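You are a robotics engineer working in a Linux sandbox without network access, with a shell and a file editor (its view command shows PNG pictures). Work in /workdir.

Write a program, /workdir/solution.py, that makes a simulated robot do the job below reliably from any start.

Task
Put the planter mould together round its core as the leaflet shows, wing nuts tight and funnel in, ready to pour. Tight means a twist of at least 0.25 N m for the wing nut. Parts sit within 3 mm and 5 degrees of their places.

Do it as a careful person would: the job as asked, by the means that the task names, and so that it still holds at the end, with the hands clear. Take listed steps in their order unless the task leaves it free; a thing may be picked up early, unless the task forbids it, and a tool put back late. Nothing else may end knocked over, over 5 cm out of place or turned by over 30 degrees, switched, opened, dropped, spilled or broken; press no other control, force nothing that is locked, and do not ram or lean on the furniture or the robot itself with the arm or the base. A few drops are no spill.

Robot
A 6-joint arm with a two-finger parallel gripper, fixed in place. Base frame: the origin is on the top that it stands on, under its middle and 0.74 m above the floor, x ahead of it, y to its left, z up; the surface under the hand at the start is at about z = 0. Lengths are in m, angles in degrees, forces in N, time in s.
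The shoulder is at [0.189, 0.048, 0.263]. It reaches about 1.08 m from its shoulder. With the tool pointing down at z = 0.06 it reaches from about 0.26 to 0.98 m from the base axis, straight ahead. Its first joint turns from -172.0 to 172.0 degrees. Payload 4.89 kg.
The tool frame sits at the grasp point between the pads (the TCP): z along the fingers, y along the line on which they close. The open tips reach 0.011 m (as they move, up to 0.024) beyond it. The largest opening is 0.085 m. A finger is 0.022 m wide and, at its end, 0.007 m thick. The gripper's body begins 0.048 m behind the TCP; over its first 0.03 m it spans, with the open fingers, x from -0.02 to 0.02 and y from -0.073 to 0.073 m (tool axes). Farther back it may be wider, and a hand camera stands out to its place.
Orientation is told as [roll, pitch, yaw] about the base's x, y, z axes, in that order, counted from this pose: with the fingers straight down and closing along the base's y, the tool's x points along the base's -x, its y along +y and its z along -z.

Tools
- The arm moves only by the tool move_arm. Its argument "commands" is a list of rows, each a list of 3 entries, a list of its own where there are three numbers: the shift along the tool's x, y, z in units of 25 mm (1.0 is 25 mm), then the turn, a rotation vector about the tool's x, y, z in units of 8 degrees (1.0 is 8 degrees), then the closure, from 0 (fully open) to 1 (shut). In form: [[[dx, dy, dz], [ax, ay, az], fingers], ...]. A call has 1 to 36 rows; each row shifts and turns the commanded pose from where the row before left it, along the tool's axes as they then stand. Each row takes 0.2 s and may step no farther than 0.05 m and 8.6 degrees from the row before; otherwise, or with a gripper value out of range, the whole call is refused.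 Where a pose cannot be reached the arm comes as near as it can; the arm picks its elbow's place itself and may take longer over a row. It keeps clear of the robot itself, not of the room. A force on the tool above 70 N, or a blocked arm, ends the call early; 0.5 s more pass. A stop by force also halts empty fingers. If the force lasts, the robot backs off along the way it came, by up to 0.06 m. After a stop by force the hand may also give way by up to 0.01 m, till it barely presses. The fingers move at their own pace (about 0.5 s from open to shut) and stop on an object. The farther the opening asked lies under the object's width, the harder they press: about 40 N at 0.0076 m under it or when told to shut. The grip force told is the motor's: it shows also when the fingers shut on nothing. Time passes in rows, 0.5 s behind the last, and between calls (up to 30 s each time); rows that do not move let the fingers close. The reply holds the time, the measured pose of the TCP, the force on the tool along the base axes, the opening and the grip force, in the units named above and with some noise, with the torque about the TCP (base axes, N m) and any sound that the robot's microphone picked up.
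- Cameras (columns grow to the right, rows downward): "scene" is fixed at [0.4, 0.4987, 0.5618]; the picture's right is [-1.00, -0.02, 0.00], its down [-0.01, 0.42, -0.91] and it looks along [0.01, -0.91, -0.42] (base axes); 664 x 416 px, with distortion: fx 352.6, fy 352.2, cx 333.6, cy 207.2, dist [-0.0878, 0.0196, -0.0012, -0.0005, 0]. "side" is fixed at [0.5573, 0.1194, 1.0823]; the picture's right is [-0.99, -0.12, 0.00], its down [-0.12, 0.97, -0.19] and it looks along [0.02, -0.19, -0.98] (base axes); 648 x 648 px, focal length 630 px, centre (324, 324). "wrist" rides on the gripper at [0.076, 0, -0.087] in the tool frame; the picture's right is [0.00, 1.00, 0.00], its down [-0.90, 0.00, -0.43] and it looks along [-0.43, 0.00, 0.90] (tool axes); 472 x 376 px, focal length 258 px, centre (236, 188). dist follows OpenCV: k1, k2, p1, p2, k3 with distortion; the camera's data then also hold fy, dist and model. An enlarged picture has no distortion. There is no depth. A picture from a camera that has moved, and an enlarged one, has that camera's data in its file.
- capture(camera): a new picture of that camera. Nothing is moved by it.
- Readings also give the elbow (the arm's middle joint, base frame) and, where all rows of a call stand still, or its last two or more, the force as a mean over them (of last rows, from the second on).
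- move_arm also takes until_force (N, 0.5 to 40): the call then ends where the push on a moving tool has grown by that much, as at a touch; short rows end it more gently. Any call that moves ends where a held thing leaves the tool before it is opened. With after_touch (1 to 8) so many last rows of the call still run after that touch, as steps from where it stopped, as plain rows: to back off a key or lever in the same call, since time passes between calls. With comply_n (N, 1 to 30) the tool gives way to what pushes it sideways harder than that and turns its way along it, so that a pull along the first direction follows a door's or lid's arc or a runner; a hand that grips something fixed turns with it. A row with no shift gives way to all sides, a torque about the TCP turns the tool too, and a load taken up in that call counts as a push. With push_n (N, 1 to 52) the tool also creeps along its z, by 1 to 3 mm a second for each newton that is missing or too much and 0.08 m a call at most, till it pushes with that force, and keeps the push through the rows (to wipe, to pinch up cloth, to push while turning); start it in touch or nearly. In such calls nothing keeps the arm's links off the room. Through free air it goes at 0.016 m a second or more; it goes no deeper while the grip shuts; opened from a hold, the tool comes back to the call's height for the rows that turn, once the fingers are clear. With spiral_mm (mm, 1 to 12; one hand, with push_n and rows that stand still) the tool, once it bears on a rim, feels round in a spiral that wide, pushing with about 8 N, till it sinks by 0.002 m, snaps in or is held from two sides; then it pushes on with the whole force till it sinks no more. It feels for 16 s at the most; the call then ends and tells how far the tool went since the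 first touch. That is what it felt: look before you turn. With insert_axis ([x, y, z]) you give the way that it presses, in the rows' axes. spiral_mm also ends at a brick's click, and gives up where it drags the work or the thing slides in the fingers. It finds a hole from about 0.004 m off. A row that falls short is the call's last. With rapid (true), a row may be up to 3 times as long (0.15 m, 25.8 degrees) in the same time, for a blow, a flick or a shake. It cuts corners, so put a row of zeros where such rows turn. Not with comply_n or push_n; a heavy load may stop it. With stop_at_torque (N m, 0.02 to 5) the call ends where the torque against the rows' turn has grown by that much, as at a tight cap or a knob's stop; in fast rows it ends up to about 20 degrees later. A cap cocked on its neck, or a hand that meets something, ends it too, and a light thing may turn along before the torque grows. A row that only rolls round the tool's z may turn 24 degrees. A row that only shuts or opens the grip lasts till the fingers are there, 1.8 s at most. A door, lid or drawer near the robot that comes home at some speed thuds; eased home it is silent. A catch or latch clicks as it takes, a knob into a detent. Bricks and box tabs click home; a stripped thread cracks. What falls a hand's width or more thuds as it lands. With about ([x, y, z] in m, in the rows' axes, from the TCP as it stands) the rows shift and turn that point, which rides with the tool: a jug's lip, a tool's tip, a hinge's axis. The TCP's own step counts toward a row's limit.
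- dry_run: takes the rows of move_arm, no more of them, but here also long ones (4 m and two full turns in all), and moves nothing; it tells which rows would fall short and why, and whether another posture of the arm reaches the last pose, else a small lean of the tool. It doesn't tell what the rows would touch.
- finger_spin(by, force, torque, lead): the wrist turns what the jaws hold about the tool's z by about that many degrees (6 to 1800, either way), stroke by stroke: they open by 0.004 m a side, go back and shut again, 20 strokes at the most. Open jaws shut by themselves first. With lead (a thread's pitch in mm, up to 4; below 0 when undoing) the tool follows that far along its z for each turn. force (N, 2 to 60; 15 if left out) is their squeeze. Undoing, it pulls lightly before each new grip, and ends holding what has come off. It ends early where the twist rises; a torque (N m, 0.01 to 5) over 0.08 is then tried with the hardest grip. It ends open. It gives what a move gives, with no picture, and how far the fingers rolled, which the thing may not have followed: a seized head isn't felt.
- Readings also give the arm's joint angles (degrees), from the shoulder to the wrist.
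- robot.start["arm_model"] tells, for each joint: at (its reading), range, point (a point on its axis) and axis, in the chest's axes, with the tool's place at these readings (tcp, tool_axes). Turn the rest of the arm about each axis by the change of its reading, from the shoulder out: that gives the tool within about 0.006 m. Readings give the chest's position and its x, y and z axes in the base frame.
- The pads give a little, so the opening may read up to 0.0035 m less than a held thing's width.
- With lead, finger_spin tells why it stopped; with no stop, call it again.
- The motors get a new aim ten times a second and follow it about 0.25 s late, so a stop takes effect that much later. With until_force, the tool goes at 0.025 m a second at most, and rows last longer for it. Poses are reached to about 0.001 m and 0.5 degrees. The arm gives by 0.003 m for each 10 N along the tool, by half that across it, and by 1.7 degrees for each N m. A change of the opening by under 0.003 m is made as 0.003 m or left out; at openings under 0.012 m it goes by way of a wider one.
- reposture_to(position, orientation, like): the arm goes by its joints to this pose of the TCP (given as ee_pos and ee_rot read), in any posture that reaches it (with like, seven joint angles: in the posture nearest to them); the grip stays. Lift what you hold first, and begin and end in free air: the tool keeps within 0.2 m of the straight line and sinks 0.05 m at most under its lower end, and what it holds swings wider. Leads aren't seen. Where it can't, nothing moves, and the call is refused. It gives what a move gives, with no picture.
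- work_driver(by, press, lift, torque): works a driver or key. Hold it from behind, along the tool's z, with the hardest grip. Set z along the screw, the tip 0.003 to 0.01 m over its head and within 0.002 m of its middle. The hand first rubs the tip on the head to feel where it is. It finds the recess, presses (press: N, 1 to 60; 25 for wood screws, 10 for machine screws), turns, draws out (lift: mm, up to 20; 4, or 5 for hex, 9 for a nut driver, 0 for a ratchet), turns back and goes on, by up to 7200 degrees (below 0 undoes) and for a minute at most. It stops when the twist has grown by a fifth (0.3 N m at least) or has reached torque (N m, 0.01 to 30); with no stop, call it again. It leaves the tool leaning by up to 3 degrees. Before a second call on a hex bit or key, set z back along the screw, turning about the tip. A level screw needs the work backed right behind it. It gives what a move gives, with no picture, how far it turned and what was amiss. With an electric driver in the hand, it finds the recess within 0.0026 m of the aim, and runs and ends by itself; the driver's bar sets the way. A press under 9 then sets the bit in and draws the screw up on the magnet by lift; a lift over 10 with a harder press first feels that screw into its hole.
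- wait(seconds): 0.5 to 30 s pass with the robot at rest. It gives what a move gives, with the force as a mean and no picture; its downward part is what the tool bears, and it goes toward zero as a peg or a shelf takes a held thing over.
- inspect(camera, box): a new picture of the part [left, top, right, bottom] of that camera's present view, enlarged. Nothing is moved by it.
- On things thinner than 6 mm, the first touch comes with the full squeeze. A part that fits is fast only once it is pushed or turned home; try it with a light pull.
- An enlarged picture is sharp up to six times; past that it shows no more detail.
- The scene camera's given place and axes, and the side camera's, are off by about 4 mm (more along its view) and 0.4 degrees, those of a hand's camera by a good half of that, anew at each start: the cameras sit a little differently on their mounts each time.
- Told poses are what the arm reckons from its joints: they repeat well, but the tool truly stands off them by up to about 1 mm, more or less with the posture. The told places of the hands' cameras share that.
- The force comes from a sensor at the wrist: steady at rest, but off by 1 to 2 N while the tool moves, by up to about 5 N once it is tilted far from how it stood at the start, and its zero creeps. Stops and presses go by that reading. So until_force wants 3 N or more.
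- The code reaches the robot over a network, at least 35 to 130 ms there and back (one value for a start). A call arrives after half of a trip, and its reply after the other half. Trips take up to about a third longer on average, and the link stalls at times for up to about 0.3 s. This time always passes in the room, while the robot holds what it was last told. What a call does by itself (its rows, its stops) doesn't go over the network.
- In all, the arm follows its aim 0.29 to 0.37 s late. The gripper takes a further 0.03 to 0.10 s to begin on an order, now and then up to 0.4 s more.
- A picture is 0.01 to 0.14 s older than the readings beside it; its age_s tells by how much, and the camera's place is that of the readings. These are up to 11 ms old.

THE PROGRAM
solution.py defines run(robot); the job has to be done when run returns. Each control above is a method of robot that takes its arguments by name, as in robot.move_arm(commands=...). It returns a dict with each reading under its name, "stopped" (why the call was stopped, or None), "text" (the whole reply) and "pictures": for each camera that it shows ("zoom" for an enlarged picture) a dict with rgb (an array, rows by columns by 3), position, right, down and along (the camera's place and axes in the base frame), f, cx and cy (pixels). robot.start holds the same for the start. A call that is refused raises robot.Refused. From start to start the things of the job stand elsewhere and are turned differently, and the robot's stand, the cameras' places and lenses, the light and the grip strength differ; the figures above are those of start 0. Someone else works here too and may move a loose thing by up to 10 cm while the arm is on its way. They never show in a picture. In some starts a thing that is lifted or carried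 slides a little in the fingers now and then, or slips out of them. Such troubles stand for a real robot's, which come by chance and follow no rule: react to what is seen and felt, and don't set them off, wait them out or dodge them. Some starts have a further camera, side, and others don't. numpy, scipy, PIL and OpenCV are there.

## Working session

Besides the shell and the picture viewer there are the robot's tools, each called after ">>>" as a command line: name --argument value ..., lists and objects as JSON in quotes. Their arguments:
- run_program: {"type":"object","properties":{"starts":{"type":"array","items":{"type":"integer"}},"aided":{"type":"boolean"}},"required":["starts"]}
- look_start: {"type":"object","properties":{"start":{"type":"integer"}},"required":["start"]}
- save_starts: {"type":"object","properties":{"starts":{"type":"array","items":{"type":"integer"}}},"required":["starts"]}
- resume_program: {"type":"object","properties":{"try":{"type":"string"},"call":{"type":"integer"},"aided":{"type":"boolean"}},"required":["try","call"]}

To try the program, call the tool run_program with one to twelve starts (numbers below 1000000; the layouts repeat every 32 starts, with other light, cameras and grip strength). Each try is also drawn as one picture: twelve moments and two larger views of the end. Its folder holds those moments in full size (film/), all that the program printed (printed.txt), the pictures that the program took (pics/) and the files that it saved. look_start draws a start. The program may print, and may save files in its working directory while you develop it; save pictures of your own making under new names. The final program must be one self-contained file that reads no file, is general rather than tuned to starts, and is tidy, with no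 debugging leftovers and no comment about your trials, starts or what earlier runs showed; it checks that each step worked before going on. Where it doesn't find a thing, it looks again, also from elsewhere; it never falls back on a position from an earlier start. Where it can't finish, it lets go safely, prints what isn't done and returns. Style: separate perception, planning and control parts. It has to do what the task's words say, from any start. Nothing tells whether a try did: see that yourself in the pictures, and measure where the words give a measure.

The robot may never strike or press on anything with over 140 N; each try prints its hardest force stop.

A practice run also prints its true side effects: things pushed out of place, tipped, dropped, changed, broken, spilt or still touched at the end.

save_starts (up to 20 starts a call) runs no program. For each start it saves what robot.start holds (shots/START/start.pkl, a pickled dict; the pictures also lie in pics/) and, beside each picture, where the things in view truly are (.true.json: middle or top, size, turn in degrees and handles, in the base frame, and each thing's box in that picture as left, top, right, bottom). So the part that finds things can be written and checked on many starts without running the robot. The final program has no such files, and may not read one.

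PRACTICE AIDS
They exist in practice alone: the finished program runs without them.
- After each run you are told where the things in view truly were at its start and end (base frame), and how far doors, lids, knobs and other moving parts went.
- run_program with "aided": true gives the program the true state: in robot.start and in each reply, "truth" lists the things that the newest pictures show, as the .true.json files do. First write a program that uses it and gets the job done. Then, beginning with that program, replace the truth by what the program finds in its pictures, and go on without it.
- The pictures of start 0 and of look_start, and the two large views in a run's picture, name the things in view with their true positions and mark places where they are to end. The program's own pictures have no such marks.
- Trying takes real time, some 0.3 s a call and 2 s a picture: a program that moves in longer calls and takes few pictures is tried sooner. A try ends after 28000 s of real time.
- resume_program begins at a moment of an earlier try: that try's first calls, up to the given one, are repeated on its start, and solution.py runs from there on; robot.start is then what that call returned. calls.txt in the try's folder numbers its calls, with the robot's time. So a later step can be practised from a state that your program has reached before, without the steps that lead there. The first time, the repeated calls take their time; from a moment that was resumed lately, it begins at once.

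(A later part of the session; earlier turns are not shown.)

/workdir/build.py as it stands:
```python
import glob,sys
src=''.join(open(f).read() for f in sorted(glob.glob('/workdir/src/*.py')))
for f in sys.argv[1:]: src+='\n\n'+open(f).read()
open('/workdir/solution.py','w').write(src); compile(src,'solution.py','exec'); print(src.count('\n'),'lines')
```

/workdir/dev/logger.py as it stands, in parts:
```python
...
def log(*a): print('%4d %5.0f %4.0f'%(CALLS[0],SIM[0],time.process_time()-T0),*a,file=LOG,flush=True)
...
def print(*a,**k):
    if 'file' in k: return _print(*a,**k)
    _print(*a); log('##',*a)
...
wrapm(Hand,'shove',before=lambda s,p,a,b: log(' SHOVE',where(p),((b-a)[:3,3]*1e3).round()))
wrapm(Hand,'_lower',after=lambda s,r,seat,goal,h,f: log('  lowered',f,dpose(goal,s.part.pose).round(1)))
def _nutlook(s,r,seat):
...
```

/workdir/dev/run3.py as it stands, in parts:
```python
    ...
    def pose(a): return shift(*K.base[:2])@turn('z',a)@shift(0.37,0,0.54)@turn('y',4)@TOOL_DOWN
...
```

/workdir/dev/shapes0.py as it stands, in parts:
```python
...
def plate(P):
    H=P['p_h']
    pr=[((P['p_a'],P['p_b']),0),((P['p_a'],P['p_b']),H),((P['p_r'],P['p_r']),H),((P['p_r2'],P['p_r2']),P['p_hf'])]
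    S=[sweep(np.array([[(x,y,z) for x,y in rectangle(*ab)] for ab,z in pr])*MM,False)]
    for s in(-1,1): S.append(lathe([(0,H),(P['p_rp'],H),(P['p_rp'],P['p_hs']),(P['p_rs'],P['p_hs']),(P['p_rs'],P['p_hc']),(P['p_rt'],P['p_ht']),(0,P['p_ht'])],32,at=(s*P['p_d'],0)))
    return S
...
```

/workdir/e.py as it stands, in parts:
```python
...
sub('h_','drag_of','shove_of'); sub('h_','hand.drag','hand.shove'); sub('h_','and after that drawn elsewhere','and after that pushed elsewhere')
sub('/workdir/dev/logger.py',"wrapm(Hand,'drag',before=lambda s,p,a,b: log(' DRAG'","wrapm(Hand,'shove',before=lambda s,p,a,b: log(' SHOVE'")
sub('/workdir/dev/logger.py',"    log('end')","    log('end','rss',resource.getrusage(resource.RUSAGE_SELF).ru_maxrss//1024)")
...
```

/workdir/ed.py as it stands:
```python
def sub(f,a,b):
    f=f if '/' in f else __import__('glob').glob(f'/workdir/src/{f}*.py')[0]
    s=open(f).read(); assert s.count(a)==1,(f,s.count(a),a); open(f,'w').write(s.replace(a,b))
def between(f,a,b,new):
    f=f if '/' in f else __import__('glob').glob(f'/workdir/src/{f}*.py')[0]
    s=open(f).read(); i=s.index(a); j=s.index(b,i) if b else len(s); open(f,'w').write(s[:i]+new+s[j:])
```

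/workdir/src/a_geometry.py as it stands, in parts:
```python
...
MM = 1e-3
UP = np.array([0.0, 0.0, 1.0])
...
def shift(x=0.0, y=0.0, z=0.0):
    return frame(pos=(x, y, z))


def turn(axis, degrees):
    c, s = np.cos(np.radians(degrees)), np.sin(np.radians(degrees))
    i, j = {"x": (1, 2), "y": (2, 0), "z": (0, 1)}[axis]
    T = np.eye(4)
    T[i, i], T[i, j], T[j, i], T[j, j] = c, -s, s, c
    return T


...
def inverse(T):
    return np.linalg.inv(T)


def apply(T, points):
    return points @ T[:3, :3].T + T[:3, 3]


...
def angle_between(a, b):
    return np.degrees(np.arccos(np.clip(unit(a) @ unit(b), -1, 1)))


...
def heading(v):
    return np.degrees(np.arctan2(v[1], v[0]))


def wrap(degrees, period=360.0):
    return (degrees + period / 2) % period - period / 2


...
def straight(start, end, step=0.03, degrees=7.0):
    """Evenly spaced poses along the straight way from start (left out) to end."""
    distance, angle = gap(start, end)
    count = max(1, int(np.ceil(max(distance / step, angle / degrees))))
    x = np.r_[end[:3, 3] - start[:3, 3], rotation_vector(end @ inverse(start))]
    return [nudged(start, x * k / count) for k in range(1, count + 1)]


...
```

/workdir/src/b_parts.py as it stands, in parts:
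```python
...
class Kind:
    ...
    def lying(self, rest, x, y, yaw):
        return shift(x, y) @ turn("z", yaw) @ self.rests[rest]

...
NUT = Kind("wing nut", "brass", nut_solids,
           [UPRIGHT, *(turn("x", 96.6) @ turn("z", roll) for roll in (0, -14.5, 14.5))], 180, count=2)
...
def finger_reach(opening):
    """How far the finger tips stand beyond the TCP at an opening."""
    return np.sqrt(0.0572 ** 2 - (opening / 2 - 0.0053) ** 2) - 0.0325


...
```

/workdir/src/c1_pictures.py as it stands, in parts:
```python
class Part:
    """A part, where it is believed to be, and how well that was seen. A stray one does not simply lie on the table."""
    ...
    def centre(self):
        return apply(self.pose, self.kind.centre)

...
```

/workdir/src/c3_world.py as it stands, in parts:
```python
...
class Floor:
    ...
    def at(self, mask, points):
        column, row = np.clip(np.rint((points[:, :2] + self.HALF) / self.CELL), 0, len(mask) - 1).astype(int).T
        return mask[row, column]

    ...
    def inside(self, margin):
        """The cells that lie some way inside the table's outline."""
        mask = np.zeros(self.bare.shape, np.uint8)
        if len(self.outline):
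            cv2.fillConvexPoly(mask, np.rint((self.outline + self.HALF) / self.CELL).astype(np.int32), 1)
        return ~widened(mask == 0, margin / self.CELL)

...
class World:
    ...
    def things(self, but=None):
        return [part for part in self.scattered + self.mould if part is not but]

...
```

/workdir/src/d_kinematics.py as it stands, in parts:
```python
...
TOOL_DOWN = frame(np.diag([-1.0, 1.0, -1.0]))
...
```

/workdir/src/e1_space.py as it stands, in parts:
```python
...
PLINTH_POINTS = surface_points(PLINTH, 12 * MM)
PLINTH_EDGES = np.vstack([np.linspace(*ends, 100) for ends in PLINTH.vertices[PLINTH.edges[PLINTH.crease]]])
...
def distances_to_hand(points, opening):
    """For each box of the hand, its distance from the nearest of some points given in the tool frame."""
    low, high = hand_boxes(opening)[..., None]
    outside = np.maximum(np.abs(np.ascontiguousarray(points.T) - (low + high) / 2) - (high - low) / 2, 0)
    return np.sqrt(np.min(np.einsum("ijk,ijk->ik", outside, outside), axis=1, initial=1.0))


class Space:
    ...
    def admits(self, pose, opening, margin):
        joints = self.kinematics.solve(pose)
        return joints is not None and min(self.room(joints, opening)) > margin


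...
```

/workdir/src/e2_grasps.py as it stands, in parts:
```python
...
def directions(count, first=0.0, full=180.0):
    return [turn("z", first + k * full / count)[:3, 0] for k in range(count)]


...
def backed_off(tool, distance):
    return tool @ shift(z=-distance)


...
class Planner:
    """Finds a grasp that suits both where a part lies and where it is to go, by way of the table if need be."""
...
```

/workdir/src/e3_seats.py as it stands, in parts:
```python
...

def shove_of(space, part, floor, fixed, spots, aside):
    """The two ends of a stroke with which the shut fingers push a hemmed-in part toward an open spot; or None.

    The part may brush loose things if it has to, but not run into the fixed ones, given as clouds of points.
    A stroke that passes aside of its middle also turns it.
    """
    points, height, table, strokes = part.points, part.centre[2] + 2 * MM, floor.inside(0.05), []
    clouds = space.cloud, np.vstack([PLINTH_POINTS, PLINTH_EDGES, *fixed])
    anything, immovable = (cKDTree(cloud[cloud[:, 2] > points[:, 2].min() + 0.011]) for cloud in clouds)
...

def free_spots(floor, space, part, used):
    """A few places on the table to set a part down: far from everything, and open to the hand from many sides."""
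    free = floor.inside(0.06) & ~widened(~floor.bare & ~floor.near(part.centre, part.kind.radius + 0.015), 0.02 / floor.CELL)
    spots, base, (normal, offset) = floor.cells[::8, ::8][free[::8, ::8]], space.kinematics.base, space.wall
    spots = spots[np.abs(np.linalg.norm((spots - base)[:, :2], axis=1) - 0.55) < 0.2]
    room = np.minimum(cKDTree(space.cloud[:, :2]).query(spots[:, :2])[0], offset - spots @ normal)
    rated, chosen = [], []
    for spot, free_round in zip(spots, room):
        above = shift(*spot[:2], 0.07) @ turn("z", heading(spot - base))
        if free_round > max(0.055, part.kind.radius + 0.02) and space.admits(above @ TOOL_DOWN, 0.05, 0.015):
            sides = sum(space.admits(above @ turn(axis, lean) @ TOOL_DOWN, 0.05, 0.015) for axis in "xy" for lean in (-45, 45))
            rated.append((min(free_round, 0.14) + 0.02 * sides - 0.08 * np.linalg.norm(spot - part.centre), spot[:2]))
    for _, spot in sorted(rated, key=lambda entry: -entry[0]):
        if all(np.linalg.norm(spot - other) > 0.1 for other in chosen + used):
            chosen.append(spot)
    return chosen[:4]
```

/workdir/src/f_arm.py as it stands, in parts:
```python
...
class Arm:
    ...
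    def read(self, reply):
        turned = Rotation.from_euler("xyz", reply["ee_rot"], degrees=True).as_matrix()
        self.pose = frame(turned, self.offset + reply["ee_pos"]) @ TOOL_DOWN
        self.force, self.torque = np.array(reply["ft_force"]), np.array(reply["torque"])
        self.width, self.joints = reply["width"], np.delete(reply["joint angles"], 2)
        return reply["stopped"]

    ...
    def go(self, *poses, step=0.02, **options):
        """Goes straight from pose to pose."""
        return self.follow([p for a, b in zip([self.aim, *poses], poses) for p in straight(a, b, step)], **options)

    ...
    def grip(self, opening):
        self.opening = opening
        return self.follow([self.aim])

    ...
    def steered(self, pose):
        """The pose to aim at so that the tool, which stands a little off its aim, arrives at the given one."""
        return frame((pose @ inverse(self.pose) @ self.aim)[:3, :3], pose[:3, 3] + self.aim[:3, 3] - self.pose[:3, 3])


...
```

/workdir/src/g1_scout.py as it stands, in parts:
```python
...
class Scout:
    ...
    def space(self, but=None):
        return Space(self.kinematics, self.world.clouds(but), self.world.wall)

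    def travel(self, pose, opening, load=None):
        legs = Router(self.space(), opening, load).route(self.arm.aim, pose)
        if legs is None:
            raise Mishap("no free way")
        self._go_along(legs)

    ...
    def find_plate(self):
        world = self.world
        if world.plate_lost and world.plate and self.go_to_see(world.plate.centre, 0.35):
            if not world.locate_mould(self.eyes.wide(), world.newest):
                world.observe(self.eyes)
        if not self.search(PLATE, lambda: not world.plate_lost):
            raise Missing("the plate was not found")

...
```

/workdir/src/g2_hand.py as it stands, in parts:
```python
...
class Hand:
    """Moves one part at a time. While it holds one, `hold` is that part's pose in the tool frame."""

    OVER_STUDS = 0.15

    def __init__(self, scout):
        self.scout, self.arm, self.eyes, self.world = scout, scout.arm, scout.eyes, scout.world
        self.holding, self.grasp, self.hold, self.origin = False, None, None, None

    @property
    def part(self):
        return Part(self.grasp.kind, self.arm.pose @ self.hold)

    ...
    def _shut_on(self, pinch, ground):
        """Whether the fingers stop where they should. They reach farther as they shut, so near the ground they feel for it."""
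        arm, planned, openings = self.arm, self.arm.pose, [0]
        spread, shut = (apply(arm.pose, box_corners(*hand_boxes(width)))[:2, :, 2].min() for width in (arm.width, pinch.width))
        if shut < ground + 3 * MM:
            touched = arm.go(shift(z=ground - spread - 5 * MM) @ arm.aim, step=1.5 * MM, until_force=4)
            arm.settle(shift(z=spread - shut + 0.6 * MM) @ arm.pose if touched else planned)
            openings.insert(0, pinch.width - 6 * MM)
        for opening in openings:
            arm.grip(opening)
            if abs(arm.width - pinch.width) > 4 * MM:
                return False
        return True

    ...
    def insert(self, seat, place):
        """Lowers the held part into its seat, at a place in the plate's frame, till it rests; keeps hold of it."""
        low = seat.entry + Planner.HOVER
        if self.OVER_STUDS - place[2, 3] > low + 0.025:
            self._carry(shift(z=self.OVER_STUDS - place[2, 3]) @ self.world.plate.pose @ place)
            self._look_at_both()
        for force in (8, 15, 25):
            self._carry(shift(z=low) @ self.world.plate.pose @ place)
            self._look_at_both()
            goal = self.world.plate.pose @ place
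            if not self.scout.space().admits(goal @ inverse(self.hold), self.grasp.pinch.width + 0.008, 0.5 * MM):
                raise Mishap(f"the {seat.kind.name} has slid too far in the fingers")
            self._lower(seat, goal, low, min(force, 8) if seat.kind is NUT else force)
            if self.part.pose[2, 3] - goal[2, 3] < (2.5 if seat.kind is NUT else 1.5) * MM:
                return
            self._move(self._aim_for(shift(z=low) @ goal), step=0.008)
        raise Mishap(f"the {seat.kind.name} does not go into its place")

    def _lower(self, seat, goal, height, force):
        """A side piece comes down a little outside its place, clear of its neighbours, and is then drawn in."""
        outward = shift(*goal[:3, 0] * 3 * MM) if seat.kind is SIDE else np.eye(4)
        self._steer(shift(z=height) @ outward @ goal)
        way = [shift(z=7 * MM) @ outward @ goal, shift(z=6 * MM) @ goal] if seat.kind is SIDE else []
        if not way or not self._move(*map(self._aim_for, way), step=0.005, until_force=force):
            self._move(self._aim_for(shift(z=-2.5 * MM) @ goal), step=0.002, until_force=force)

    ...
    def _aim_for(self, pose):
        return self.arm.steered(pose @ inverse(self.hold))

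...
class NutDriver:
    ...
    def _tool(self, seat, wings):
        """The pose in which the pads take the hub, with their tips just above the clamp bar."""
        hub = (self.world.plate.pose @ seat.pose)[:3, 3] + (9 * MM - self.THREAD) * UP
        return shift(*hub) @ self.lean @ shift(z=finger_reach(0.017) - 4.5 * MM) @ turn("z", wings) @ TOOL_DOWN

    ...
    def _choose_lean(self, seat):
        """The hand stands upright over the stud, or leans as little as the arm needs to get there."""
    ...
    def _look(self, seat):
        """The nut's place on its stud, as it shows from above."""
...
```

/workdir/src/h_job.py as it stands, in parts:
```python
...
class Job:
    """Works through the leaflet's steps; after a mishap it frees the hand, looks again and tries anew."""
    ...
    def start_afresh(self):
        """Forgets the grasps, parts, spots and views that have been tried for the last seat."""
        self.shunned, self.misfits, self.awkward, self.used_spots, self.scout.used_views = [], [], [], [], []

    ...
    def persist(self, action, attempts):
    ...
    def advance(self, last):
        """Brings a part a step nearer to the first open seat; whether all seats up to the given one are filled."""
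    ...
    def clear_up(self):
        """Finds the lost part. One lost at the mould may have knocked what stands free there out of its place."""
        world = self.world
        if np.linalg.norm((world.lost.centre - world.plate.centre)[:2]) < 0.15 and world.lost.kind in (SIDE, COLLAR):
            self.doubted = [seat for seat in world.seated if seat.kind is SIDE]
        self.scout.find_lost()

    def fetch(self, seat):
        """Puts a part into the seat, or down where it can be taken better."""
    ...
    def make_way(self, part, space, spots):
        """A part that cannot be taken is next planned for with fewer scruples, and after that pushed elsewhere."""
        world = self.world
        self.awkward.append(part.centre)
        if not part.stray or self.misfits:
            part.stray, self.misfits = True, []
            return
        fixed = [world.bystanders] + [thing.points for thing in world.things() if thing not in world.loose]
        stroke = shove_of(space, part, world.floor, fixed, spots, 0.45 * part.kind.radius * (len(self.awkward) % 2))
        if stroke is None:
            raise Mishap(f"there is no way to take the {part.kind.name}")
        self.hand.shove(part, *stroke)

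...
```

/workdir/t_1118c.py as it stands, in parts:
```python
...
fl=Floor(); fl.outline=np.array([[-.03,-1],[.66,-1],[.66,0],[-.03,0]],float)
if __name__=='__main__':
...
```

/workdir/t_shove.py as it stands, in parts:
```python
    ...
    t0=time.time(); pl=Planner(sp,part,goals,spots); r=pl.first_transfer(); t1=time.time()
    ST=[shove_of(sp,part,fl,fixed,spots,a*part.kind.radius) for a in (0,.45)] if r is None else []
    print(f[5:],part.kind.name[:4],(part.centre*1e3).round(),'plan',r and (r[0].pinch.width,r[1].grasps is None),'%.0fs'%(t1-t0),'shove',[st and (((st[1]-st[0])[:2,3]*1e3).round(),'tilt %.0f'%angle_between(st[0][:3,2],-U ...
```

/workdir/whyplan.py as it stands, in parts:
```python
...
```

View /workdir/v.png

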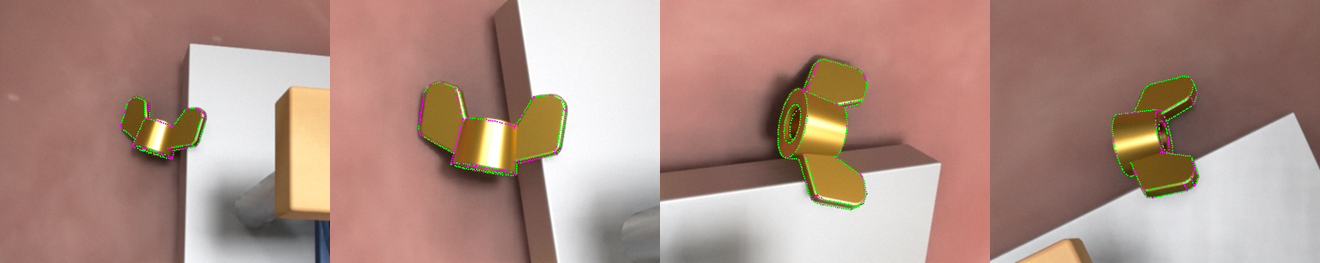

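```bash
cd /workdir && python3 - <<'E'
from ed import *
sub('g2','''        """Lowers the held part into its seat, at a place in the plate's frame, till it rests; keeps hold of it."""
        low = seat.entry + Planner.HOVER
''','''        """Lowers the held part into its seat, at a place in the plate's frame, till it rests; keeps hold of it.

        A nut is left to drop the last bit of the way, since pressing on it may flip it out of the fingers.
        """
        low = seat.entry + Planner.HOVER
        forces, end = ((8, 8, 8), 1.5 * MM) if seat.kind is NUT else ((8, 15, 25), -2.5 * MM)
''')
sub('g2','for force in (8, 15, 25):','for force in forces:')
sub('g2','''            self._lower(seat, goal, low, min(force, 8) if seat.kind is NUT else force)
            if self.part.pose[2, 3] - goal[2, 3] < (2.5 if seat.kind is NUT else 1.5) * MM:''','''            self._lower(seat, goal, low, end, force)
            if self.part.pose[2, 3] - goal[2, 3] < max(end, 0) + 1.5 * MM:''')
sub('g2','def _lower(self, seat, goal, height, force):','def _lower(self, seat, goal, height, end, force):')
sub('g2','self._aim_for(shift(z=-2.5 * MM) @ goal), step=0.002','self._aim_for(shift(z=end) @ goal), step=0.002')
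sub('g2','''    OVER_STUDS = 0.15
''','''    OVER_STUDS, SKIM = 0.15, 0.6 * MM
''')
sub('g2','spread - shut + 0.6 * MM','spread - shut + self.SKIM')
sub('dev/logger.py','lambda s,r,seat,goal,h,f:','lambda s,r,seat,goal,h,e,f:')

between('e3','def shove_of(','def free_spots(','''def shove_of(space, part, floor, fixed, spots, attempt):
    """The two ends of a stroke with which the shut fingers push a hemmed-in part toward an open spot; or None.

    The part may brush loose things if it has to, but not run into the fixed ones, given as clouds of points.
    From one attempt to the next the stroke passes through its middle or, to turn it, aside of that.
    It runs higher where the fingers find no room low down.
    """
    points, table, strokes = part.points, floor.inside(0.05), []
    clouds = space.cloud, np.vstack([PLINTH_POINTS, PLINTH_EDGES, *fixed])
    anything, immovable = (cKDTree(cloud[cloud[:, 2] > points[:, 2].min() + 0.011]) for cloud in clouds)
    footprints = cKDTree(anything.data[:, :2])

    def runs_into(things, step):
        before, after = (np.sum(things.query(moved_to, distance_upper_bound=3 * MM)[0] < 1) for moved_to in (points, points + step))
        return after > 2 * before

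    def off_part(pose):
        return distances_to_hand(apply(inverse(pose), points), 0).min()

    def is_free(pose):
        return all(space.admits(shift(z=lift) @ pose, 0, 2.5 * MM) for lift in (0, 0.025, 0.05))

    @lru_cache
    def starts(height, aside, way):
        track = shift(*part.centre[:2], height) @ turn("z", way) @ shift(y=aside)
        x, y, z = apply(inverse(track), points).T
        behind = track @ shift(np.min(x, initial=0, where=(np.abs(y) < 0.015) & (z > -6 * MM)) - 0.017)
        poses = [behind @ turn("z", yaw) @ turn("y", lean) @ TOOL_DOWN @ shift(z=-finger_reach(0))
                 for lean in (0, 20, -20, 35, -35) for yaw in range(0, 360, 30)]
        return [pose for pose in poses if off_part(pose) > 2 * MM and is_free(pose)]

    for way in directions(24, full=360):
        brushing = 0.0
        for length in itertools.takewhile(lambda length: not runs_into(immovable, length * way), 0.01 * np.arange(1, 8)):
            goal, brushing = part.centre + length * way, brushing + 0.015 * runs_into(anything, length * way)
            astray = min((np.linalg.norm(goal[:2] - spot) for spot in spots), default=0)
            if floor.at(table, goal[None]):
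                strokes.append((min(footprints.query(goal[:2])[0], 0.12) + 0.5 * length - 0.4 * astray - brushing, heading(way), length))
    heights = part.centre[2] + 2 * MM, points[:, 2].max() - 3 * MM, points[:, 2].max() + 2 * MM
    asides = part.kind.radius * np.roll((0, 0.45, -0.45), -attempt)
    for height, aside, (_, way, length) in itertools.product(heights, asides, sorted(strokes, reverse=True)):
        for start in starts(height, aside, way):
            poses = straight(start, shift(*(length + 0.009) * turn("z", way)[:3, 0]) @ start, 0.012)
            if any(off_part(shift(z=1.5 * MM) @ pose) == 0 for pose in poses) and all(map(is_free, poses)):
                return start, poses[-1]
    return None


''')
sub('h_','0.45 * part.kind.radius * (len(self.awkward) % 2))','len(self.awkward))')
E
cat > t_1118d.py <<'E'
__name__='x'; exec(open('t_1118c.py').read())
rng=np.random.default_rng(0); N0=nut.pose.copy()
for trial in range(8):
    dy=[0,0,0,-.03,-.015,.02,-.06,0.035][trial]
    nut.pose=plate.pose@shift(y=dy)@inverse(plate.pose)@N0
    if trial in(1,2): fl.outline=np.array([[[0,.02][trial-1],-1],[.66,-1],[.66,0],[[0,.02][trial-1],0]],float)
    else: fl.outline=np.array([[-.03,-1],[.66,-1],[.66,0],[-.03,0]],float)
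    out=[]; t=time.time()
    for a in range(3):
        st=shove_of(sp,nut,fl,[p.points for p in mould],spots,a); out.append(st and (((st[1]-st[0])[:2,3]*1e3).round().tolist(),round(angle_between(st[0][:3,2],-UP)),round(apply(st[0],np.array([0,0,finger_reach(0)]))[2]*1e3)))
    print(dy,out,'%.0fs'%(time.time()-t),flush=True)
E
python3 t_1118d.py
```

```text
0 [([0.0, 19.0], 35, 16), ([0.0, 19.0], 35, 16), ([0.0, 19.0], 35, 16)] 8s
0 [([0.0, 19.0], 35, 16), ([0.0, 19.0], 35, 16), ([0.0, 19.0], 35, 16)] 3s
0 [None, None, None] 0s
-0.03 [([-10.0, 38.0], 35, 16), ([-10.0, 38.0], 35, 16), ([-10.0, 38.0], 35, 16)] 7s
-0.015 [([0.0, 19.0], 35, 16), ([-5.0, 18.0], 35, 16), ([0.0, 19.0], 35, 16)] 5s
0.02 [([-0.0, -39.0], 35, 16), ([-0.0, -39.0], 35, 16), ([-0.0, -39.0], 35, 16)] 7s
-0.06 [([0.0, 19.0], 20, 16), ([-18.0, 67.0], 35, 16), ([-0.0, -79.0], 35, 16)] 3s
0.035 [([5.0, -18.0], 20, 16), ([40.0, 68.0], 35, 16), ([-30.0, -51.0], 35, 16)] 3s
```

```bash
cd /workdir && python3 - <<'E'
from ed import *
sub('e3','''    points, table, strokes = part.points, floor.inside(0.05), []
''','''    points, table, middle_of_table, strokes = part.points, floor.inside(0.02), floor.inside(0.05), []
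''')
between('e3','''    for way in directions(24, full=360):
        brushing''','''        for start in starts(''','''    heights = part.centre[2] + 2 * MM, points[:, 2].max() - 3 * MM, points[:, 2].max() + 2 * MM
    asides = part.kind.radius * np.roll((0, 0.45, -0.45), -attempt)
    for way in directions(24, full=360):
        brushing = 0.0
        for length in itertools.takewhile(lambda length: not runs_into(immovable, length * way), 0.01 * np.arange(1, 8)):
            goal, brushing = part.centre + length * way, brushing + 0.015 * runs_into(anything, length * way)
            astray = min((np.linalg.norm(goal[:2] - spot) for spot in spots), default=0)
            merit = min(footprints.query(goal[:2])[0], 0.12) + 0.5 * length - 0.4 * astray - brushing
            if floor.at(table, goal[None]):
                merit += 0.15 * floor.at(middle_of_table, goal[None])[0]
                strokes += [(merit - 0.05 * i - 0.02 * j, height, aside, heading(way), length)
                            for i, height in enumerate(heights) for j, aside in enumerate(asides)]
    for _, height, aside, way, length in sorted(strokes, reverse=True):
''')
sub('e3','@lru_cache\n    def starts','@lru_cache(maxsize=None)\n    def starts')
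E
python3 t_1118d.py; sed -i 's/spots,a\*part.kind.radius) for a in (0,.45)/spots,a) for a in (0,1)/' t_shove.py; python3 t_shove.py runs/034_start110[24]/plan*.pkl $(ls runs/032_*/plan*.pkl | shuf -n 6 --random-source=solution.py) 2>&1 | cut -c1-200
```

```text
0 [([0.0, 19.0], 35, 16), ([0.0, 19.0], 35, 16), ([0.0, 19.0], 35, 16)] 16s
0 [([0.0, 19.0], 35, 16), ([0.0, 19.0], 35, 16), ([0.0, 19.0], 35, 16)] 4s
0 [([0.0, 19.0], 35, 16), ([0.0, 19.0], 35, 16), ([0.0, 19.0], 35, 16)] 10s
-0.03 [([-10.0, 38.0], 35, 16), ([-10.0, 38.0], 35, 16), ([-10.0, 38.0], 35, 16)] 14s
-0.015 [([0.0, 19.0], 35, 16), ([-5.0, 18.0], 35, 16), ([0.0, 19.0], 35, 16)] 12s
0.02 [([-0.0, -39.0], 35, 16), ([-0.0, -39.0], 35, 16), ([-0.0, -39.0], 35, 16)] 9s
-0.06 [([-0.0, -79.0], 35, 16), ([-0.0, -79.0], 35, 16), ([-0.0, -79.0], 35, 16)] 3s
0.035 [([40.0, 68.0], 35, 16), ([40.0, 68.0], 35, 16), ([-30.0, -51.0], 35, 16)] 2s
034_start1102/plan118.pkl wing [ 530. -119.   20.] plan None 0s shove [(array([-68.,  39.]), 'tilt 0'), (array([68., 39.]), 'tilt 0')] 3s
034_start1102/plan126.pkl wing [ 547. -122.   14.] plan None 0s shove [(array([ 0., 79.]), 'tilt 20'), (array([76., 20.]), 'tilt 35')] 4s
034_start1102/plan134.pkl wing [ 527. -117.   12.] plan None 0s shove [(array([79.,  0.]), 'tilt 35'), (array([76., 20.]), 'tilt 0')] 4s
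034_start1102/plan147.pkl wing [ 565. -111.    7.] plan None 1s shove [(array([76., 20.]), 'tilt 20'), (array([68., 39.]), 'tilt 20')] 3s
034_start1102/plan157.pkl wing [496. -95.   7.] plan None 1s shove [(array([68., 39.]), 'tilt 20'), (array([56., 56.]), 'tilt 20')] 2s
034_start1104/plan141.pkl wing [143. 985.  12.] plan None 0s shove [(array([  0., -79.]), 'tilt 35'), (array([-56., -56.]), 'tilt 20')] 0s
034_start1104/plan145.pkl wing [126. 967.   8.] plan None 0s shove [(array([-20., -76.]), 'tilt 35'), (array([  0., -79.]), 'tilt 35')] 0s
032_start42/plan066.pkl foot [ 540. -331.   16.] plan None 0s shove [(array([ 21., -21.]), 'tilt 20'), (array([ 42., -25.]), 'tilt 0')] 1s
032_start48/plan059.pkl foot [252. 805.  15.] plan None 0s shove [(array([ 76., -20.]), 'tilt 0'), (array([ 76., -20.]), 'tilt 0')] 1s
032_start42/plan141.pkl foot [ 649. -383.   15.] plan None 0s shove [(array([47., 13.]), 'tilt 0'), (array([47., 13.]), 'tilt 0')] 1s
032_start42/plan056.pkl foot [ 500. -287.   16.] plan None 0s shove [(array([ 39., -68.]), 'tilt 0'), (array([ 39., -68.]), 'tilt 0')] 1s
032_start38/plan044.pkl foot [ 342. -548.   16.] plan None 0s shove [(array([ 0., 79.]), 'tilt 0'), (array([ 0., 79.]), 'tilt 0')] 1s
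032_start42/plan081.pkl foot [ 565. -352.   16.] plan None 0s shove [(array([-38.,  10.]), 'tilt 0'), (array([-38.,  10.]), 'tilt 0')] 1s
```

```bash
cd /workdir && cat > dev/nutrig.py <<'E'
RNG=np.random.default_rng()
_p=_print
def print(*a,**k):
    if 'file' in k: return _p(*a,**k)
    log('##',*a)
def toss(job,seat):
    arm,world,scout,drv=job.arm,job.world,job.scout,job.driver
    wings=heading((world.plate.pose@world.on_trial[1])[:3,0])
    now=heading(arm.pose[:3,0]); wings=now+wrap(wings-now,180)
    tool=shift(z=drv.THREAD+0.001)@drv._tool(seat,wings+180)
    scout.travel(backed_off(tool,0.04),drv.WIDE); arm.go(arm.steered(tool),step=0.005,until_force=8); arm.grip(0)
    arm.go(shift(z=0.04)@arm.aim,step=0.01); world.on_trial=None
    edge=RNG.random()<0.25; space=scout.space()
    part=Part(NUT,NUT.lying(1,*arm.pose[:2,3],0))
    for _ in range(200):
        if edge:
            p=np.array([RNG.choice([-1,1])*0.116,RNG.uniform(-.06,.06),0]) if RNG.random()<.6 else np.array([RNG.uniform(-.1,.1),RNG.choice([-1,1])*0.081,0])
            p=apply(world.plate.pose,p)[:2]
        else:
            if not _: spots=free_spots(world.floor,space,part,[])
            p=spots[RNG.integers(len(spots))]+RNG.normal(0,0.015,2)
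        pose=shift(*p,0.06 if edge else 0.036)@turn('z',RNG.uniform(0,360))@turn('x',RNG.choice([-1,1])*RNG.uniform(40,55))@turn('y',RNG.uniform(-15,15))@TOOL_DOWN
        if space.admits(pose,0.04,0.004) and space.admits(shift(z=.04)@pose,0.04,0.004):
            try: scout.travel(pose,0.02); break
            except Mishap: 
                if arm.width<0.005: break
    arm.grip(0.04); arm.go(shift(z=.04)@arm.aim); log('TOSSED','edge' if edge else 'free')
    world.lost=Part(NUT,NUT.lying(1,*arm.pose[:2,3],0))
def _run(robot):
    job=Job(robot); world=job.world; done=0
    try:
        job.persist(job.prepare,6); job.start_afresh()
        for seat in job.seats[:8]:
            job.persist(lambda: job.advance(seat),30); job.start_afresh()
        def step():
            log('== ADVANCE'); job.scout.find_plate()
            if world.lost: job.clear_up()
            if not world.on_trial: job.fetch(seat)
            if world.on_trial:
                job.driver._choose_lean(seat); job.driver._look(seat); return True
        def rank(part): return np.linalg.norm((part.centre-LASTP[0])[:2])
        LASTP=[job.arm.pose[:3,3]]; job.rank=rank
        while SIM[0]<1350:
            seat=job.seats[8+RNG.integers(2)]
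            Hand.SKIM=[0.6*MM,-0.4*MM][RNG.integers(2)]; log('VARIANT %.1f'%(Hand.SKIM*1e3))
            job.persist(step,30); job.start_afresh(); done+=1
            toss(job,seat); LASTP[0]=job.arm.pose[:3,3]
    except (Missing,Mishap) as m: _p('ended:',m); log('ENDED',m)
    _p('cycles',done)
E
python3 build.py dev/logger.py dev/nutrig.py
```

```text
2615 lines
```

>>> run_program --starts '[1118,1119,1102,1104,1106,1114,1121,1089,1095,1098]' --aided true

```text
start 1118: the program did not end by itself; ended at 1316 s after 786 calls; force stops 0; side effects: none; picture: runs/036_start1118/film.png
truly, at the start (base frame, m): clamping plate middle [0.182, -0.535, 0.066], turned 11.0 degrees; foot piece middle [0.241, -0.26, 0.017], turned -98.0 degrees; core middle [0.429, -0.174, 0.03], turned 94.0 degrees; side piece middle [0.085, -0.764, 0.033], turned 119.0 degrees; side piece middle [0.398, -0.871, 0.033], turned 31.0 degrees; side piece middle [0.271, -0.849, 0.033], turned 2.0 degrees; side piece middle [0.315, -0.747, 0.033], turned -46.0 degrees; collar middle [0.367, -0.28, 0.017], turned -83.0 degrees; clamp bar middle [0.383, -0.57, 0.007], turned -94.0 degrees; sprue funnel middle [0.106, -0.36, 0.024], turned -87.0 degrees; wing nut middle [0.514, -0.709, 0.008], turned 41.0 degrees; wing nut middle [0.223, -0.732, 0.008], turned 39.0 degrees
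truly, at the end (base frame, m): clamping plate middle [0.181, -0.534, 0.066], turned 10.0 degrees; foot piece middle [0.18, -0.534, 0.034], turned -79.0 degrees; core middle [0.18, -0.534, 0.069], turned 73.0 degrees; side piece middle [0.198, -0.507, 0.058], turned 10.0 degrees; side piece middle [0.207, -0.552, 0.058], turned -79.0 degrees; side piece middle [0.162, -0.561, 0.058], turned -169.0 degrees; side piece middle [0.153, -0.515, 0.058], turned 100.0 degrees; collar middle [0.179, -0.534, 0.09], turned -108.0 degrees; clamp bar middle [0.181, -0.534, 0.115], turned -170.0 degrees; sprue funnel middle [0.106, -0.36, 0.024], turned -87.0 degrees; wing nut middle [0.514, -0.709, 0.008], turned 41.0 degrees; wing nut middle [0.102, -0.549, 0.141], turned -69.0 degrees; plaster planter middle [0.6, -0.92, 0.026], turned -90.0 degrees; plaster planter middle [0.6, -1.01, 0.026], turned -75.0 degrees

start 1119: the program did not end by itself; ended at 1127 s after 671 calls; force stops 0; side effects: none; picture: runs/036_start1119/film.png
truly, at the start (base frame, m): clamping plate middle [0.54, -0.085, 0.066], turned 77.0 degrees; foot piece middle [0.757, -0.164, 0.017], turned 174.0 degrees; core middle [0.951, -0.279, 0.03], turned -6.0 degrees; side piece middle [0.314, -0.432, 0.033], turned 133.0 degrees; side piece middle [0.238, -0.395, 0.033], turned 96.0 degrees; side piece middle [0.336, -0.301, 0.033], turned -5.0 degrees; side piece middle [0.324, -0.212, 0.033], turned -10.0 degrees; collar middle [0.769, -0.333, 0.017], turned -179.0 degrees; clamp bar middle [0.604, -0.284, 0.007], turned 162.0 degrees; sprue funnel middle [0.943, -0.127, 0.024], turned 41.0 degrees; wing nut middle [0.4, -0.35, 0.008], turned -53.0 degrees; wing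 nut middle [0.243, -0.144, 0.008], turned 23.0 degrees
truly, at the end (base frame, m): clamping plate middle [0.539, -0.083, 0.066], turned 78.0 degrees; foot piece middle [0.539, -0.082, 0.034], turned 168.0 degrees; core middle [0.539, -0.082, 0.069], turned 27.0 degrees; side piece middle [0.556, -0.11, 0.058], turned -102.0 degrees; side piece middle [0.566, -0.064, 0.058], turned -11.0 degrees; side piece middle [0.511, -0.1, 0.058], turned 168.0 degrees; side piece middle [0.52, -0.055, 0.058], turned 78.0 degrees; collar middle [0.539, -0.082, 0.09], turned 169.0 degrees; clamp bar middle [0.539, -0.083, 0.115], turned -102.0 degrees; sprue funnel middle [0.943, -0.127, 0.024], turned 41.0 degrees; wing nut middle [0.556, -0.005, 0.141], turned -58.0 degrees; wing nut middle [0.243, -0.144, 0.008], turned 23.0 degrees; funnel rest middle [0.885, -0.31, 0.012], turned 180.0 degrees; leaflet middle [0.618, -0.537, 0.133], turned 178.0 degrees

start 1102: the program ran to its end; ended at 1971 s after 1062 calls; force stops 0; side effects: none; picture: runs/036_start1102/film.png
truly, at the start (base frame, m): clamping plate middle [0.491, -0.205, 0.066], turned -4.0 degrees; foot piece middle [0.36, -0.049, 0.017], turned -39.0 degrees; core middle [0.218, -0.037, 0.03], turned 146.0 degrees; side piece middle [0.813, -0.311, 0.033], turned 43.0 degrees; side piece middle [0.601, -0.501, 0.033], turned -137.0 degrees; side piece middle [0.687, -0.29, 0.033], turned 49.0 degrees; side piece middle [0.637, -0.373, 0.033], turned -161.0 degrees; collar middle [0.454, 0.068, 0.017], turned 118.0 degrees; clamp bar middle [0.675, -0.13, 0.007], turned -58.0 degrees; sprue funnel middle [0.426, 0.271, 0.024], turned 143.0 degrees; wing nut middle [0.765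, -0.367, 0.008], turned 34.0 degrees; wing nut middle [0.854, -0.102, 0.008], turned -172.0 degrees; funnel rest middle [0.371, 0.138, 0.012], turned -45.0 degrees; leaflet middle [0.673, 0.123, 0.133], turned -43.0 degrees
truly, at the end (base frame, m): clamping plate middle [0.493, -0.205, 0.066], turned -4.0 degrees; foot piece middle [0.494, -0.206, 0.034], turned -4.0 degrees; core middle [0.494, -0.206, 0.069], turned 139.0 degrees; side piece middle [0.472, -0.181, 0.058], turned 86.0 degrees; side piece middle [0.519, -0.184, 0.058], turned -3.0 degrees; side piece middle [0.469, -0.227, 0.058], turned 176.0 degrees; side piece middle [0.515, -0.23, 0.058], turned -94.0 degrees; collar middle [0.494, -0.205, 0.09], turned 70.0 degrees; clamp bar middle [0.493, -0.205, 0.115], turned -3.0 degrees; sprue funnel middle [0.426, 0.271, 0.024], turned 143.0 degrees; wing nut middle [0.413, -0.2, 0.141], turned 15.0 degrees; wing nut middle [0.573, -0.21, 0.141], turned -169.0 degrees; leaflet middle [0.673, 0.123, 0.133], turned -43.0 degrees
cycles 3

start 1104: the program ran to its end; ended at 3136 s after 1754 calls; force stops 0; side effects: none; picture: runs/036_start1104/film.png
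truly, at the start (base frame, m): clamping plate middle [0.294, 0.592, 0.067], turned -102.0 degrees; foot piece middle [0.072, 0.358, 0.017], turned -92.0 degrees; core middle [0.304, 0.389, 0.03], turned 80.0 degrees; side piece middle [-0.024, 0.885, 0.033], turned -101.0 degrees; side piece middle [0.042, 0.697, 0.033], turned 18.0 degrees; side piece middle [0.079, 0.79, 0.033], turned -5.0 degrees; side piece middle [0.066, 0.888, 0.033], turned -143.0 degrees; collar middle [-0.02, 0.224, 0.017], turned 13.0 degrees; clamp bar middle [0.095, 0.543, 0.007], turned -108.0 degrees; sprue funnel middle [0.193, 0.36, 0.024], turned 50.0 degrees; wing nut middle [0.218, 0.938, 0.008], turned 57.0 degrees; wing nut middle [0.407, 0.869, 0.008], turned 47.0 degrees; leaflet middle [-0.133, 0.525, 0.133], turned 88.0 degrees
truly, at the end (base frame, m): clamping plate middle [0.311, 0.579, 0.067], turned -90.0 degrees; foot piece middle [0.311, 0.58, 0.034], turned -90.0 degrees; core middle [0.311, 0.58, 0.069], turned 108.0 degrees; side piece middle [0.334, 0.603, 0.058], turned 0.0 degrees; side piece middle [0.288, 0.603, 0.058], turned 89.0 degrees; side piece middle [0.287, 0.557, 0.058], turned -180.0 degrees; side piece middle [0.335, 0.557, 0.058], turned -90.0 degrees; collar middle [0.311, 0.58, 0.09], turned -17.0 degrees; clamp bar middle [0.311, 0.579, 0.115], turned -90.0 degrees; sprue funnel middle [0.193, 0.36, 0.024], turned 50.0 degrees; wing nut middle [0.353, 0.642, 0.029], turned -91.0 degrees; wing nut middle [0.248, 0.606, 0.033], turned -41.0 degrees; leaflet middle [-0.133, 0.525, 0.133], turned 88.0 degrees; funnel rest middle [0.09, 0.215, 0.012], turned 90.0 degrees
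cycles 3

start 1106: the program did not end by itself; ended at 885 s after 541 calls; force stops 0; side effects: none; picture: runs/036_start1106/film.png
truly, at the start (base frame, m): clamping plate middle [0.191, -0.434, 0.066], turned 133.0 degrees; foot piece middle [0.186, -0.194, 0.017], turned -84.0 degrees; core middle [0.339, -0.017, 0.03], turned -37.0 degrees; side piece middle [0.496, -0.735, 0.033], turned -91.0 degrees; side piece middle [0.273, -0.684, 0.033], turned -73.0 degrees; side piece middle [0.335, -0.767, 0.033], turned -63.0 degrees; side piece middle [0.193, -0.621, 0.033], turned 151.0 degrees; collar middle [0.388, -0.215, 0.017], turned -96.0 degrees; clamp bar middle [0.357, -0.485, 0.007], turned 88.0 degrees; sprue funnel middle [0.471, -0.064, 0.024], turned 145.0 degrees; wing nut middle [0.178, -0.685, 0.008], turned 19.0 degrees; wing nut middle [0.419, -0.609, 0.008], turned -86.0 degrees; leaflet middle [0.578, -0.428, 0.133], turned -90.0 degrees
truly, at the end (base frame, m): clamping plate middle [0.185, -0.445, 0.066], turned 139.0 degrees; foot piece middle [0.185, -0.445, 0.034], turned -131.0 degrees; core middle [0.185, -0.444, 0.069], turned -65.0 degrees; side piece middle [0.183, -0.412, 0.058], turned 49.0 degrees; side piece middle [0.187, -0.478, 0.058], turned -131.0 degrees; side piece middle [0.217, -0.442, 0.058], turned -41.0 degrees; side piece middle [0.153, -0.446, 0.058], turned 138.0 degrees; collar middle [0.185, -0.445, 0.09], turned 178.0 degrees; clamp bar middle [0.185, -0.445, 0.115], turned 139.0 degrees; sprue funnel middle [0.471, -0.064, 0.024], turned 145.0 degrees; wing nut middle [0.125, -0.392, 0.14], turned 87.0 degrees; wing nut middle [0.419, -0.609, 0.008], turned -86.0 degrees

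start 1114: the program ran to its end; ended at 102 s after 65 calls; force stops 0; side effects: none; picture: runs/036_start1114/film.png
truly, at the start (base frame, m): clamping plate middle [0.178, -0.528, 0.066], turned 15.0 degrees; foot piece middle [0.061, -0.321, 0.017], turned -112.0 degrees; core middle [0.204, -0.2, 0.03], turned -26.0 degrees; side piece middle [0.245, -0.777, 0.033], turned -74.0 degrees; side piece middle [0.409, -0.8, 0.033], turned 104.0 degrees; side piece middle [-0.002, -0.8, 0.033], turned -82.0 degrees; side piece middle [0.161, -0.716, 0.033], turned -160.0 degrees; collar middle [0.223, -0.325, 0.017], turned -113.0 degrees; clamp bar middle [0.365, -0.524, 0.007], turned -100.0 degrees; sprue funnel middle [0.436, -0.25, 0.024], turned 13.0 degrees; wing nut middle [0.383, -0.881, 0.008], turned 96.0 degrees; wing nut middle [0.156, -0.929, 0.008], turned -21.0 degrees; leaflet middle [0.525, -0.536, 0.133], turned -89.0 degrees; funnel rest middle [0.31, -0.215, 0.012], turned -90.0 degrees
truly, at the end (base frame, m): clamping plate middle [0.178, -0.528, 0.066], turned 15.0 degrees; foot piece middle [-0.018, -0.299, 0.017], turned -113.0 degrees; core middle [0.204, -0.2, 0.03], turned -26.0 degrees; side piece middle [0.245, -0.777, 0.033], turned -74.0 degrees; side piece middle [0.409, -0.8, 0.033], turned 104.0 degrees; side piece middle [-0.002, -0.8, 0.033], turned -82.0 degrees; side piece middle [0.161, -0.716, 0.033], turned -160.0 degrees; collar middle [0.223, -0.325, 0.017], turned -113.0 degrees; clamp bar middle [0.365, -0.524, 0.007], turned -100.0 degrees; sprue funnel middle [0.436, -0.25, 0.024], turned 13.0 degrees; wing nut middle [0.383, -0.881, 0.008], turned 96.0 degrees; wing nut middle [0.156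, -0.929, 0.008], turned -21.0 degrees; funnel rest middle [0.31, -0.215, 0.012], turned -90.0 degrees
ended: too many attempts failed
cycles 0

start 1121: the program ran to its end; ended at 2432 s after 1404 calls; force stops 0; side effects: none; picture: runs/036_start1121/film.png
truly, at the start (base frame, m): clamping plate middle [0.476, -0.236, 0.066], turned -120.0 degrees; foot piece middle [0.309, -0.039, 0.017], turned -30.0 degrees; core middle [0.328, 0.212, 0.03], turned -27.0 degrees; side piece middle [0.524, -0.454, 0.033], turned 57.0 degrees; side piece middle [0.873, -0.441, 0.033], turned -158.0 degrees; side piece middle [0.619, -0.402, 0.033], turned 165.0 degrees; side piece middle [0.847, -0.224, 0.033], turned -11.0 degrees; collar middle [0.478, 0.052, 0.017], turned -65.0 degrees; clamp bar middle [0.72, -0.237, 0.007], turned 141.0 degrees; sprue funnel middle [0.437, 0.247, 0.024], turned 99.0 degrees; wing nut middle [0.711, -0.342, 0.008], turned 169.0 degrees; wing nut middle [0.748, -0.459, 0.008], turned 102.0 degrees; leaflet middle [0.728, 0.086, 0.133], turned -46.0 degrees; funnel rest middle [0.371, 0.138, 0.012], turned -45.0 degrees
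truly, at the end (base frame, m): clamping plate middle [0.473, -0.234, 0.066], turned -120.0 degrees; foot piece middle [0.473, -0.234, 0.034], turned -120.0 degrees; core middle [0.473, -0.234, 0.069], turned -89.0 degrees; side piece middle [0.442, -0.242, 0.058], turned 150.0 degrees; side piece middle [0.505, -0.225, 0.058], turned -29.0 degrees; side piece middle [0.465, -0.202, 0.058], turned 60.0 degrees; side piece middle [0.482, -0.265, 0.058], turned -119.0 degrees; collar middle [0.473, -0.233, 0.09], turned -92.0 degrees; clamp bar middle [0.473, -0.234, 0.115], turned 60.0 degrees; sprue funnel middle [0.437, 0.247, 0.024], turned 99.0 degrees; wing nut middle [0.434, -0.304, 0.141], turned -51.0 degrees; wing nut middle [0.512, -0.165, 0.141], turned 88.0 degrees; leaflet middle [0.728, 0.086, 0.133], turned -46.0 degrees; funnel rest middle [0.371, 0.138, 0.012], turned -45.0 degrees
cycles 5

start 1089: the program ran to its end; ended at 1866 s after 1076 calls; force stops 0; side effects: none; picture: runs/036_start1089/film.png
truly, at the start (base frame, m): clamping plate middle [0.476, -0.236, 0.066], turned -120.0 degrees; foot piece middle [0.309, -0.039, 0.017], turned -30.0 degrees; core middle [0.328, 0.212, 0.03], turned -27.0 degrees; side piece middle [0.524, -0.454, 0.033], turned 57.0 degrees; side piece middle [0.873, -0.441, 0.033], turned -158.0 degrees; side piece middle [0.619, -0.402, 0.033], turned 165.0 degrees; side piece middle [0.847, -0.224, 0.033], turned -11.0 degrees; collar middle [0.478, 0.052, 0.017], turned -65.0 degrees; clamp bar middle [0.72, -0.237, 0.007], turned 141.0 degrees; sprue funnel middle [0.437, 0.247, 0.024], turned 99.0 degrees; wing nut middle [0.711, -0.342, 0.008], turned 169.0 degrees; wing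 nut middle [0.748, -0.459, 0.008], turned 102.0 degrees; funnel rest middle [0.371, 0.138, 0.012], turned -45.0 degrees; leaflet middle [0.728, 0.086, 0.133], turned -46.0 degrees
truly, at the end (base frame, m): clamping plate middle [0.476, -0.235, 0.066], turned -119.0 degrees; foot piece middle [0.475, -0.235, 0.034], turned -120.0 degrees; core middle [0.475, -0.235, 0.069], turned -88.0 degrees; side piece middle [0.444, -0.243, 0.058], turned 151.0 degrees; side piece middle [0.507, -0.226, 0.058], turned -29.0 degrees; side piece middle [0.467, -0.203, 0.058], turned 61.0 degrees; side piece middle [0.484, -0.266, 0.058], turned -119.0 degrees; collar middle [0.475, -0.235, 0.09], turned -95.0 degrees; clamp bar middle [0.476, -0.235, 0.115], turned 61.0 degrees; sprue funnel middle [0.437, 0.247, 0.024], turned 99.0 degrees; wing nut middle [0.436, -0.305, 0.141], turned 173.0 degrees; wing nut middle [0.597, -0.23, 0.008], turned -153.0 degrees; leaflet middle [0.728, 0.086, 0.133], turned -46.0 degrees; funnel rest middle [0.371, 0.138, 0.012], turned -45.0 degrees
cycles 3

start 1095: the program ran to its end; ended at 1510 s after 844 calls; force stops 0; side effects: none; picture: runs/036_start1095/film.png
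truly, at the start (base frame, m): clamping plate middle [0.245, -0.5, 0.066], turned -90.0 degrees; foot piece middle [0.085, -0.379, 0.017], turned 178.0 degrees; core middle [0.289, -0.173, 0.03], turned -16.0 degrees; side piece middle [0.371, -0.661, 0.033], turned -23.0 degrees; side piece middle [0.29, -0.862, 0.033], turned 161.0 degrees; side piece middle [0.123, -0.652, 0.033], turned 24.0 degrees; side piece middle [0.496, -0.842, 0.033], turned -78.0 degrees; collar middle [0.281, -0.291, 0.017], turned -130.0 degrees; clamp bar middle [0.401, -0.503, 0.007], turned -95.0 degrees; sprue funnel middle [0.339, -0.139, 0.017], turned -107.0 degrees; wing nut middle [0.135, -0.763, 0.008], turned -65.0 degrees; wing nut middle [0.201, -0.646, 0.008], turned -7.0 degrees; funnel rest middle [0.407, -0.15, 0.012], turned -110.0 degrees
truly, at the end (base frame, m): clamping plate middle [0.245, -0.5, 0.066], turned -90.0 degrees; foot piece middle [0.245, -0.5, 0.034], turned -90.0 degrees; core middle [0.245, -0.5, 0.069], turned -31.0 degrees; side piece middle [0.223, -0.523, 0.058], turned -180.0 degrees; side piece middle [0.269, -0.522, 0.058], turned -90.0 degrees; side piece middle [0.222, -0.476, 0.058], turned 91.0 degrees; side piece middle [0.268, -0.476, 0.058], turned 0.0 degrees; collar middle [0.245, -0.499, 0.09], turned 141.0 degrees; clamp bar middle [0.245, -0.5, 0.115], turned -90.0 degrees; sprue funnel middle [0.339, -0.139, 0.017], turned -107.0 degrees; wing nut middle [0.284, -0.573, 0.029], turned -23.0 degrees; wing nut middle [0.245, -0.42, 0.141], turned 5.0 degrees; leaflet middle [0.592, -0.508, 0.133], turned -94.0 degrees
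cycles 4

start 1098: the program ran to its end; ended at 1675 s after 950 calls; force stops 0; side effects: none; picture: runs/036_start1098/film.png
truly, at the start (base frame, m): clamping plate middle [0.356, -0.338, 0.066], turned -132.0 degrees; foot piece middle [0.245, -0.202, 0.017], turned -49.0 degrees; core middle [0.184, -0.093, 0.03], turned 105.0 degrees; side piece middle [0.744, -0.576, 0.033], turned -90.0 degrees; side piece middle [0.429, -0.472, 0.033], turned 122.0 degrees; side piece middle [0.524, -0.42, 0.033], turned 45.0 degrees; side piece middle [0.692, -0.502, 0.033], turned 86.0 degrees; collar middle [0.394, -0.053, 0.017], turned -33.0 degrees; clamp bar middle [0.563, -0.197, 0.007], turned -60.0 degrees; sprue funnel middle [0.388, 0.103, 0.024], turned -83.0 degrees; wing nut middle [0.859, -0.378, 0.008], turned 151.0 degrees; wing nut middle [0.652, -0.4, 0.008], turned -86.0 degrees
truly, at the end (base frame, m): clamping plate middle [0.346, -0.348, 0.066], turned -132.0 degrees; foot piece middle [0.346, -0.347, 0.034], turned -132.0 degrees; core middle [0.345, -0.347, 0.069], turned 93.0 degrees; side piece middle [0.378, -0.347, 0.058], turned -43.0 degrees; side piece middle [0.344, -0.315, 0.058], turned 48.0 degrees; side piece middle [0.311, -0.35, 0.058], turned 139.0 degrees; side piece middle [0.347, -0.382, 0.058], turned -132.0 degrees; collar middle [0.344, -0.349, 0.09], turned -88.0 degrees; clamp bar middle [0.346, -0.348, 0.115], turned -132.0 degrees; sprue funnel middle [0.388, 0.103, 0.024], turned -83.0 degrees; wing nut middle [0.282, -0.466, 0.008], turned 177.0 degrees; wing nut middle [0.292, -0.407, 0.141], turned 156.0 degrees
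cycles 2
```

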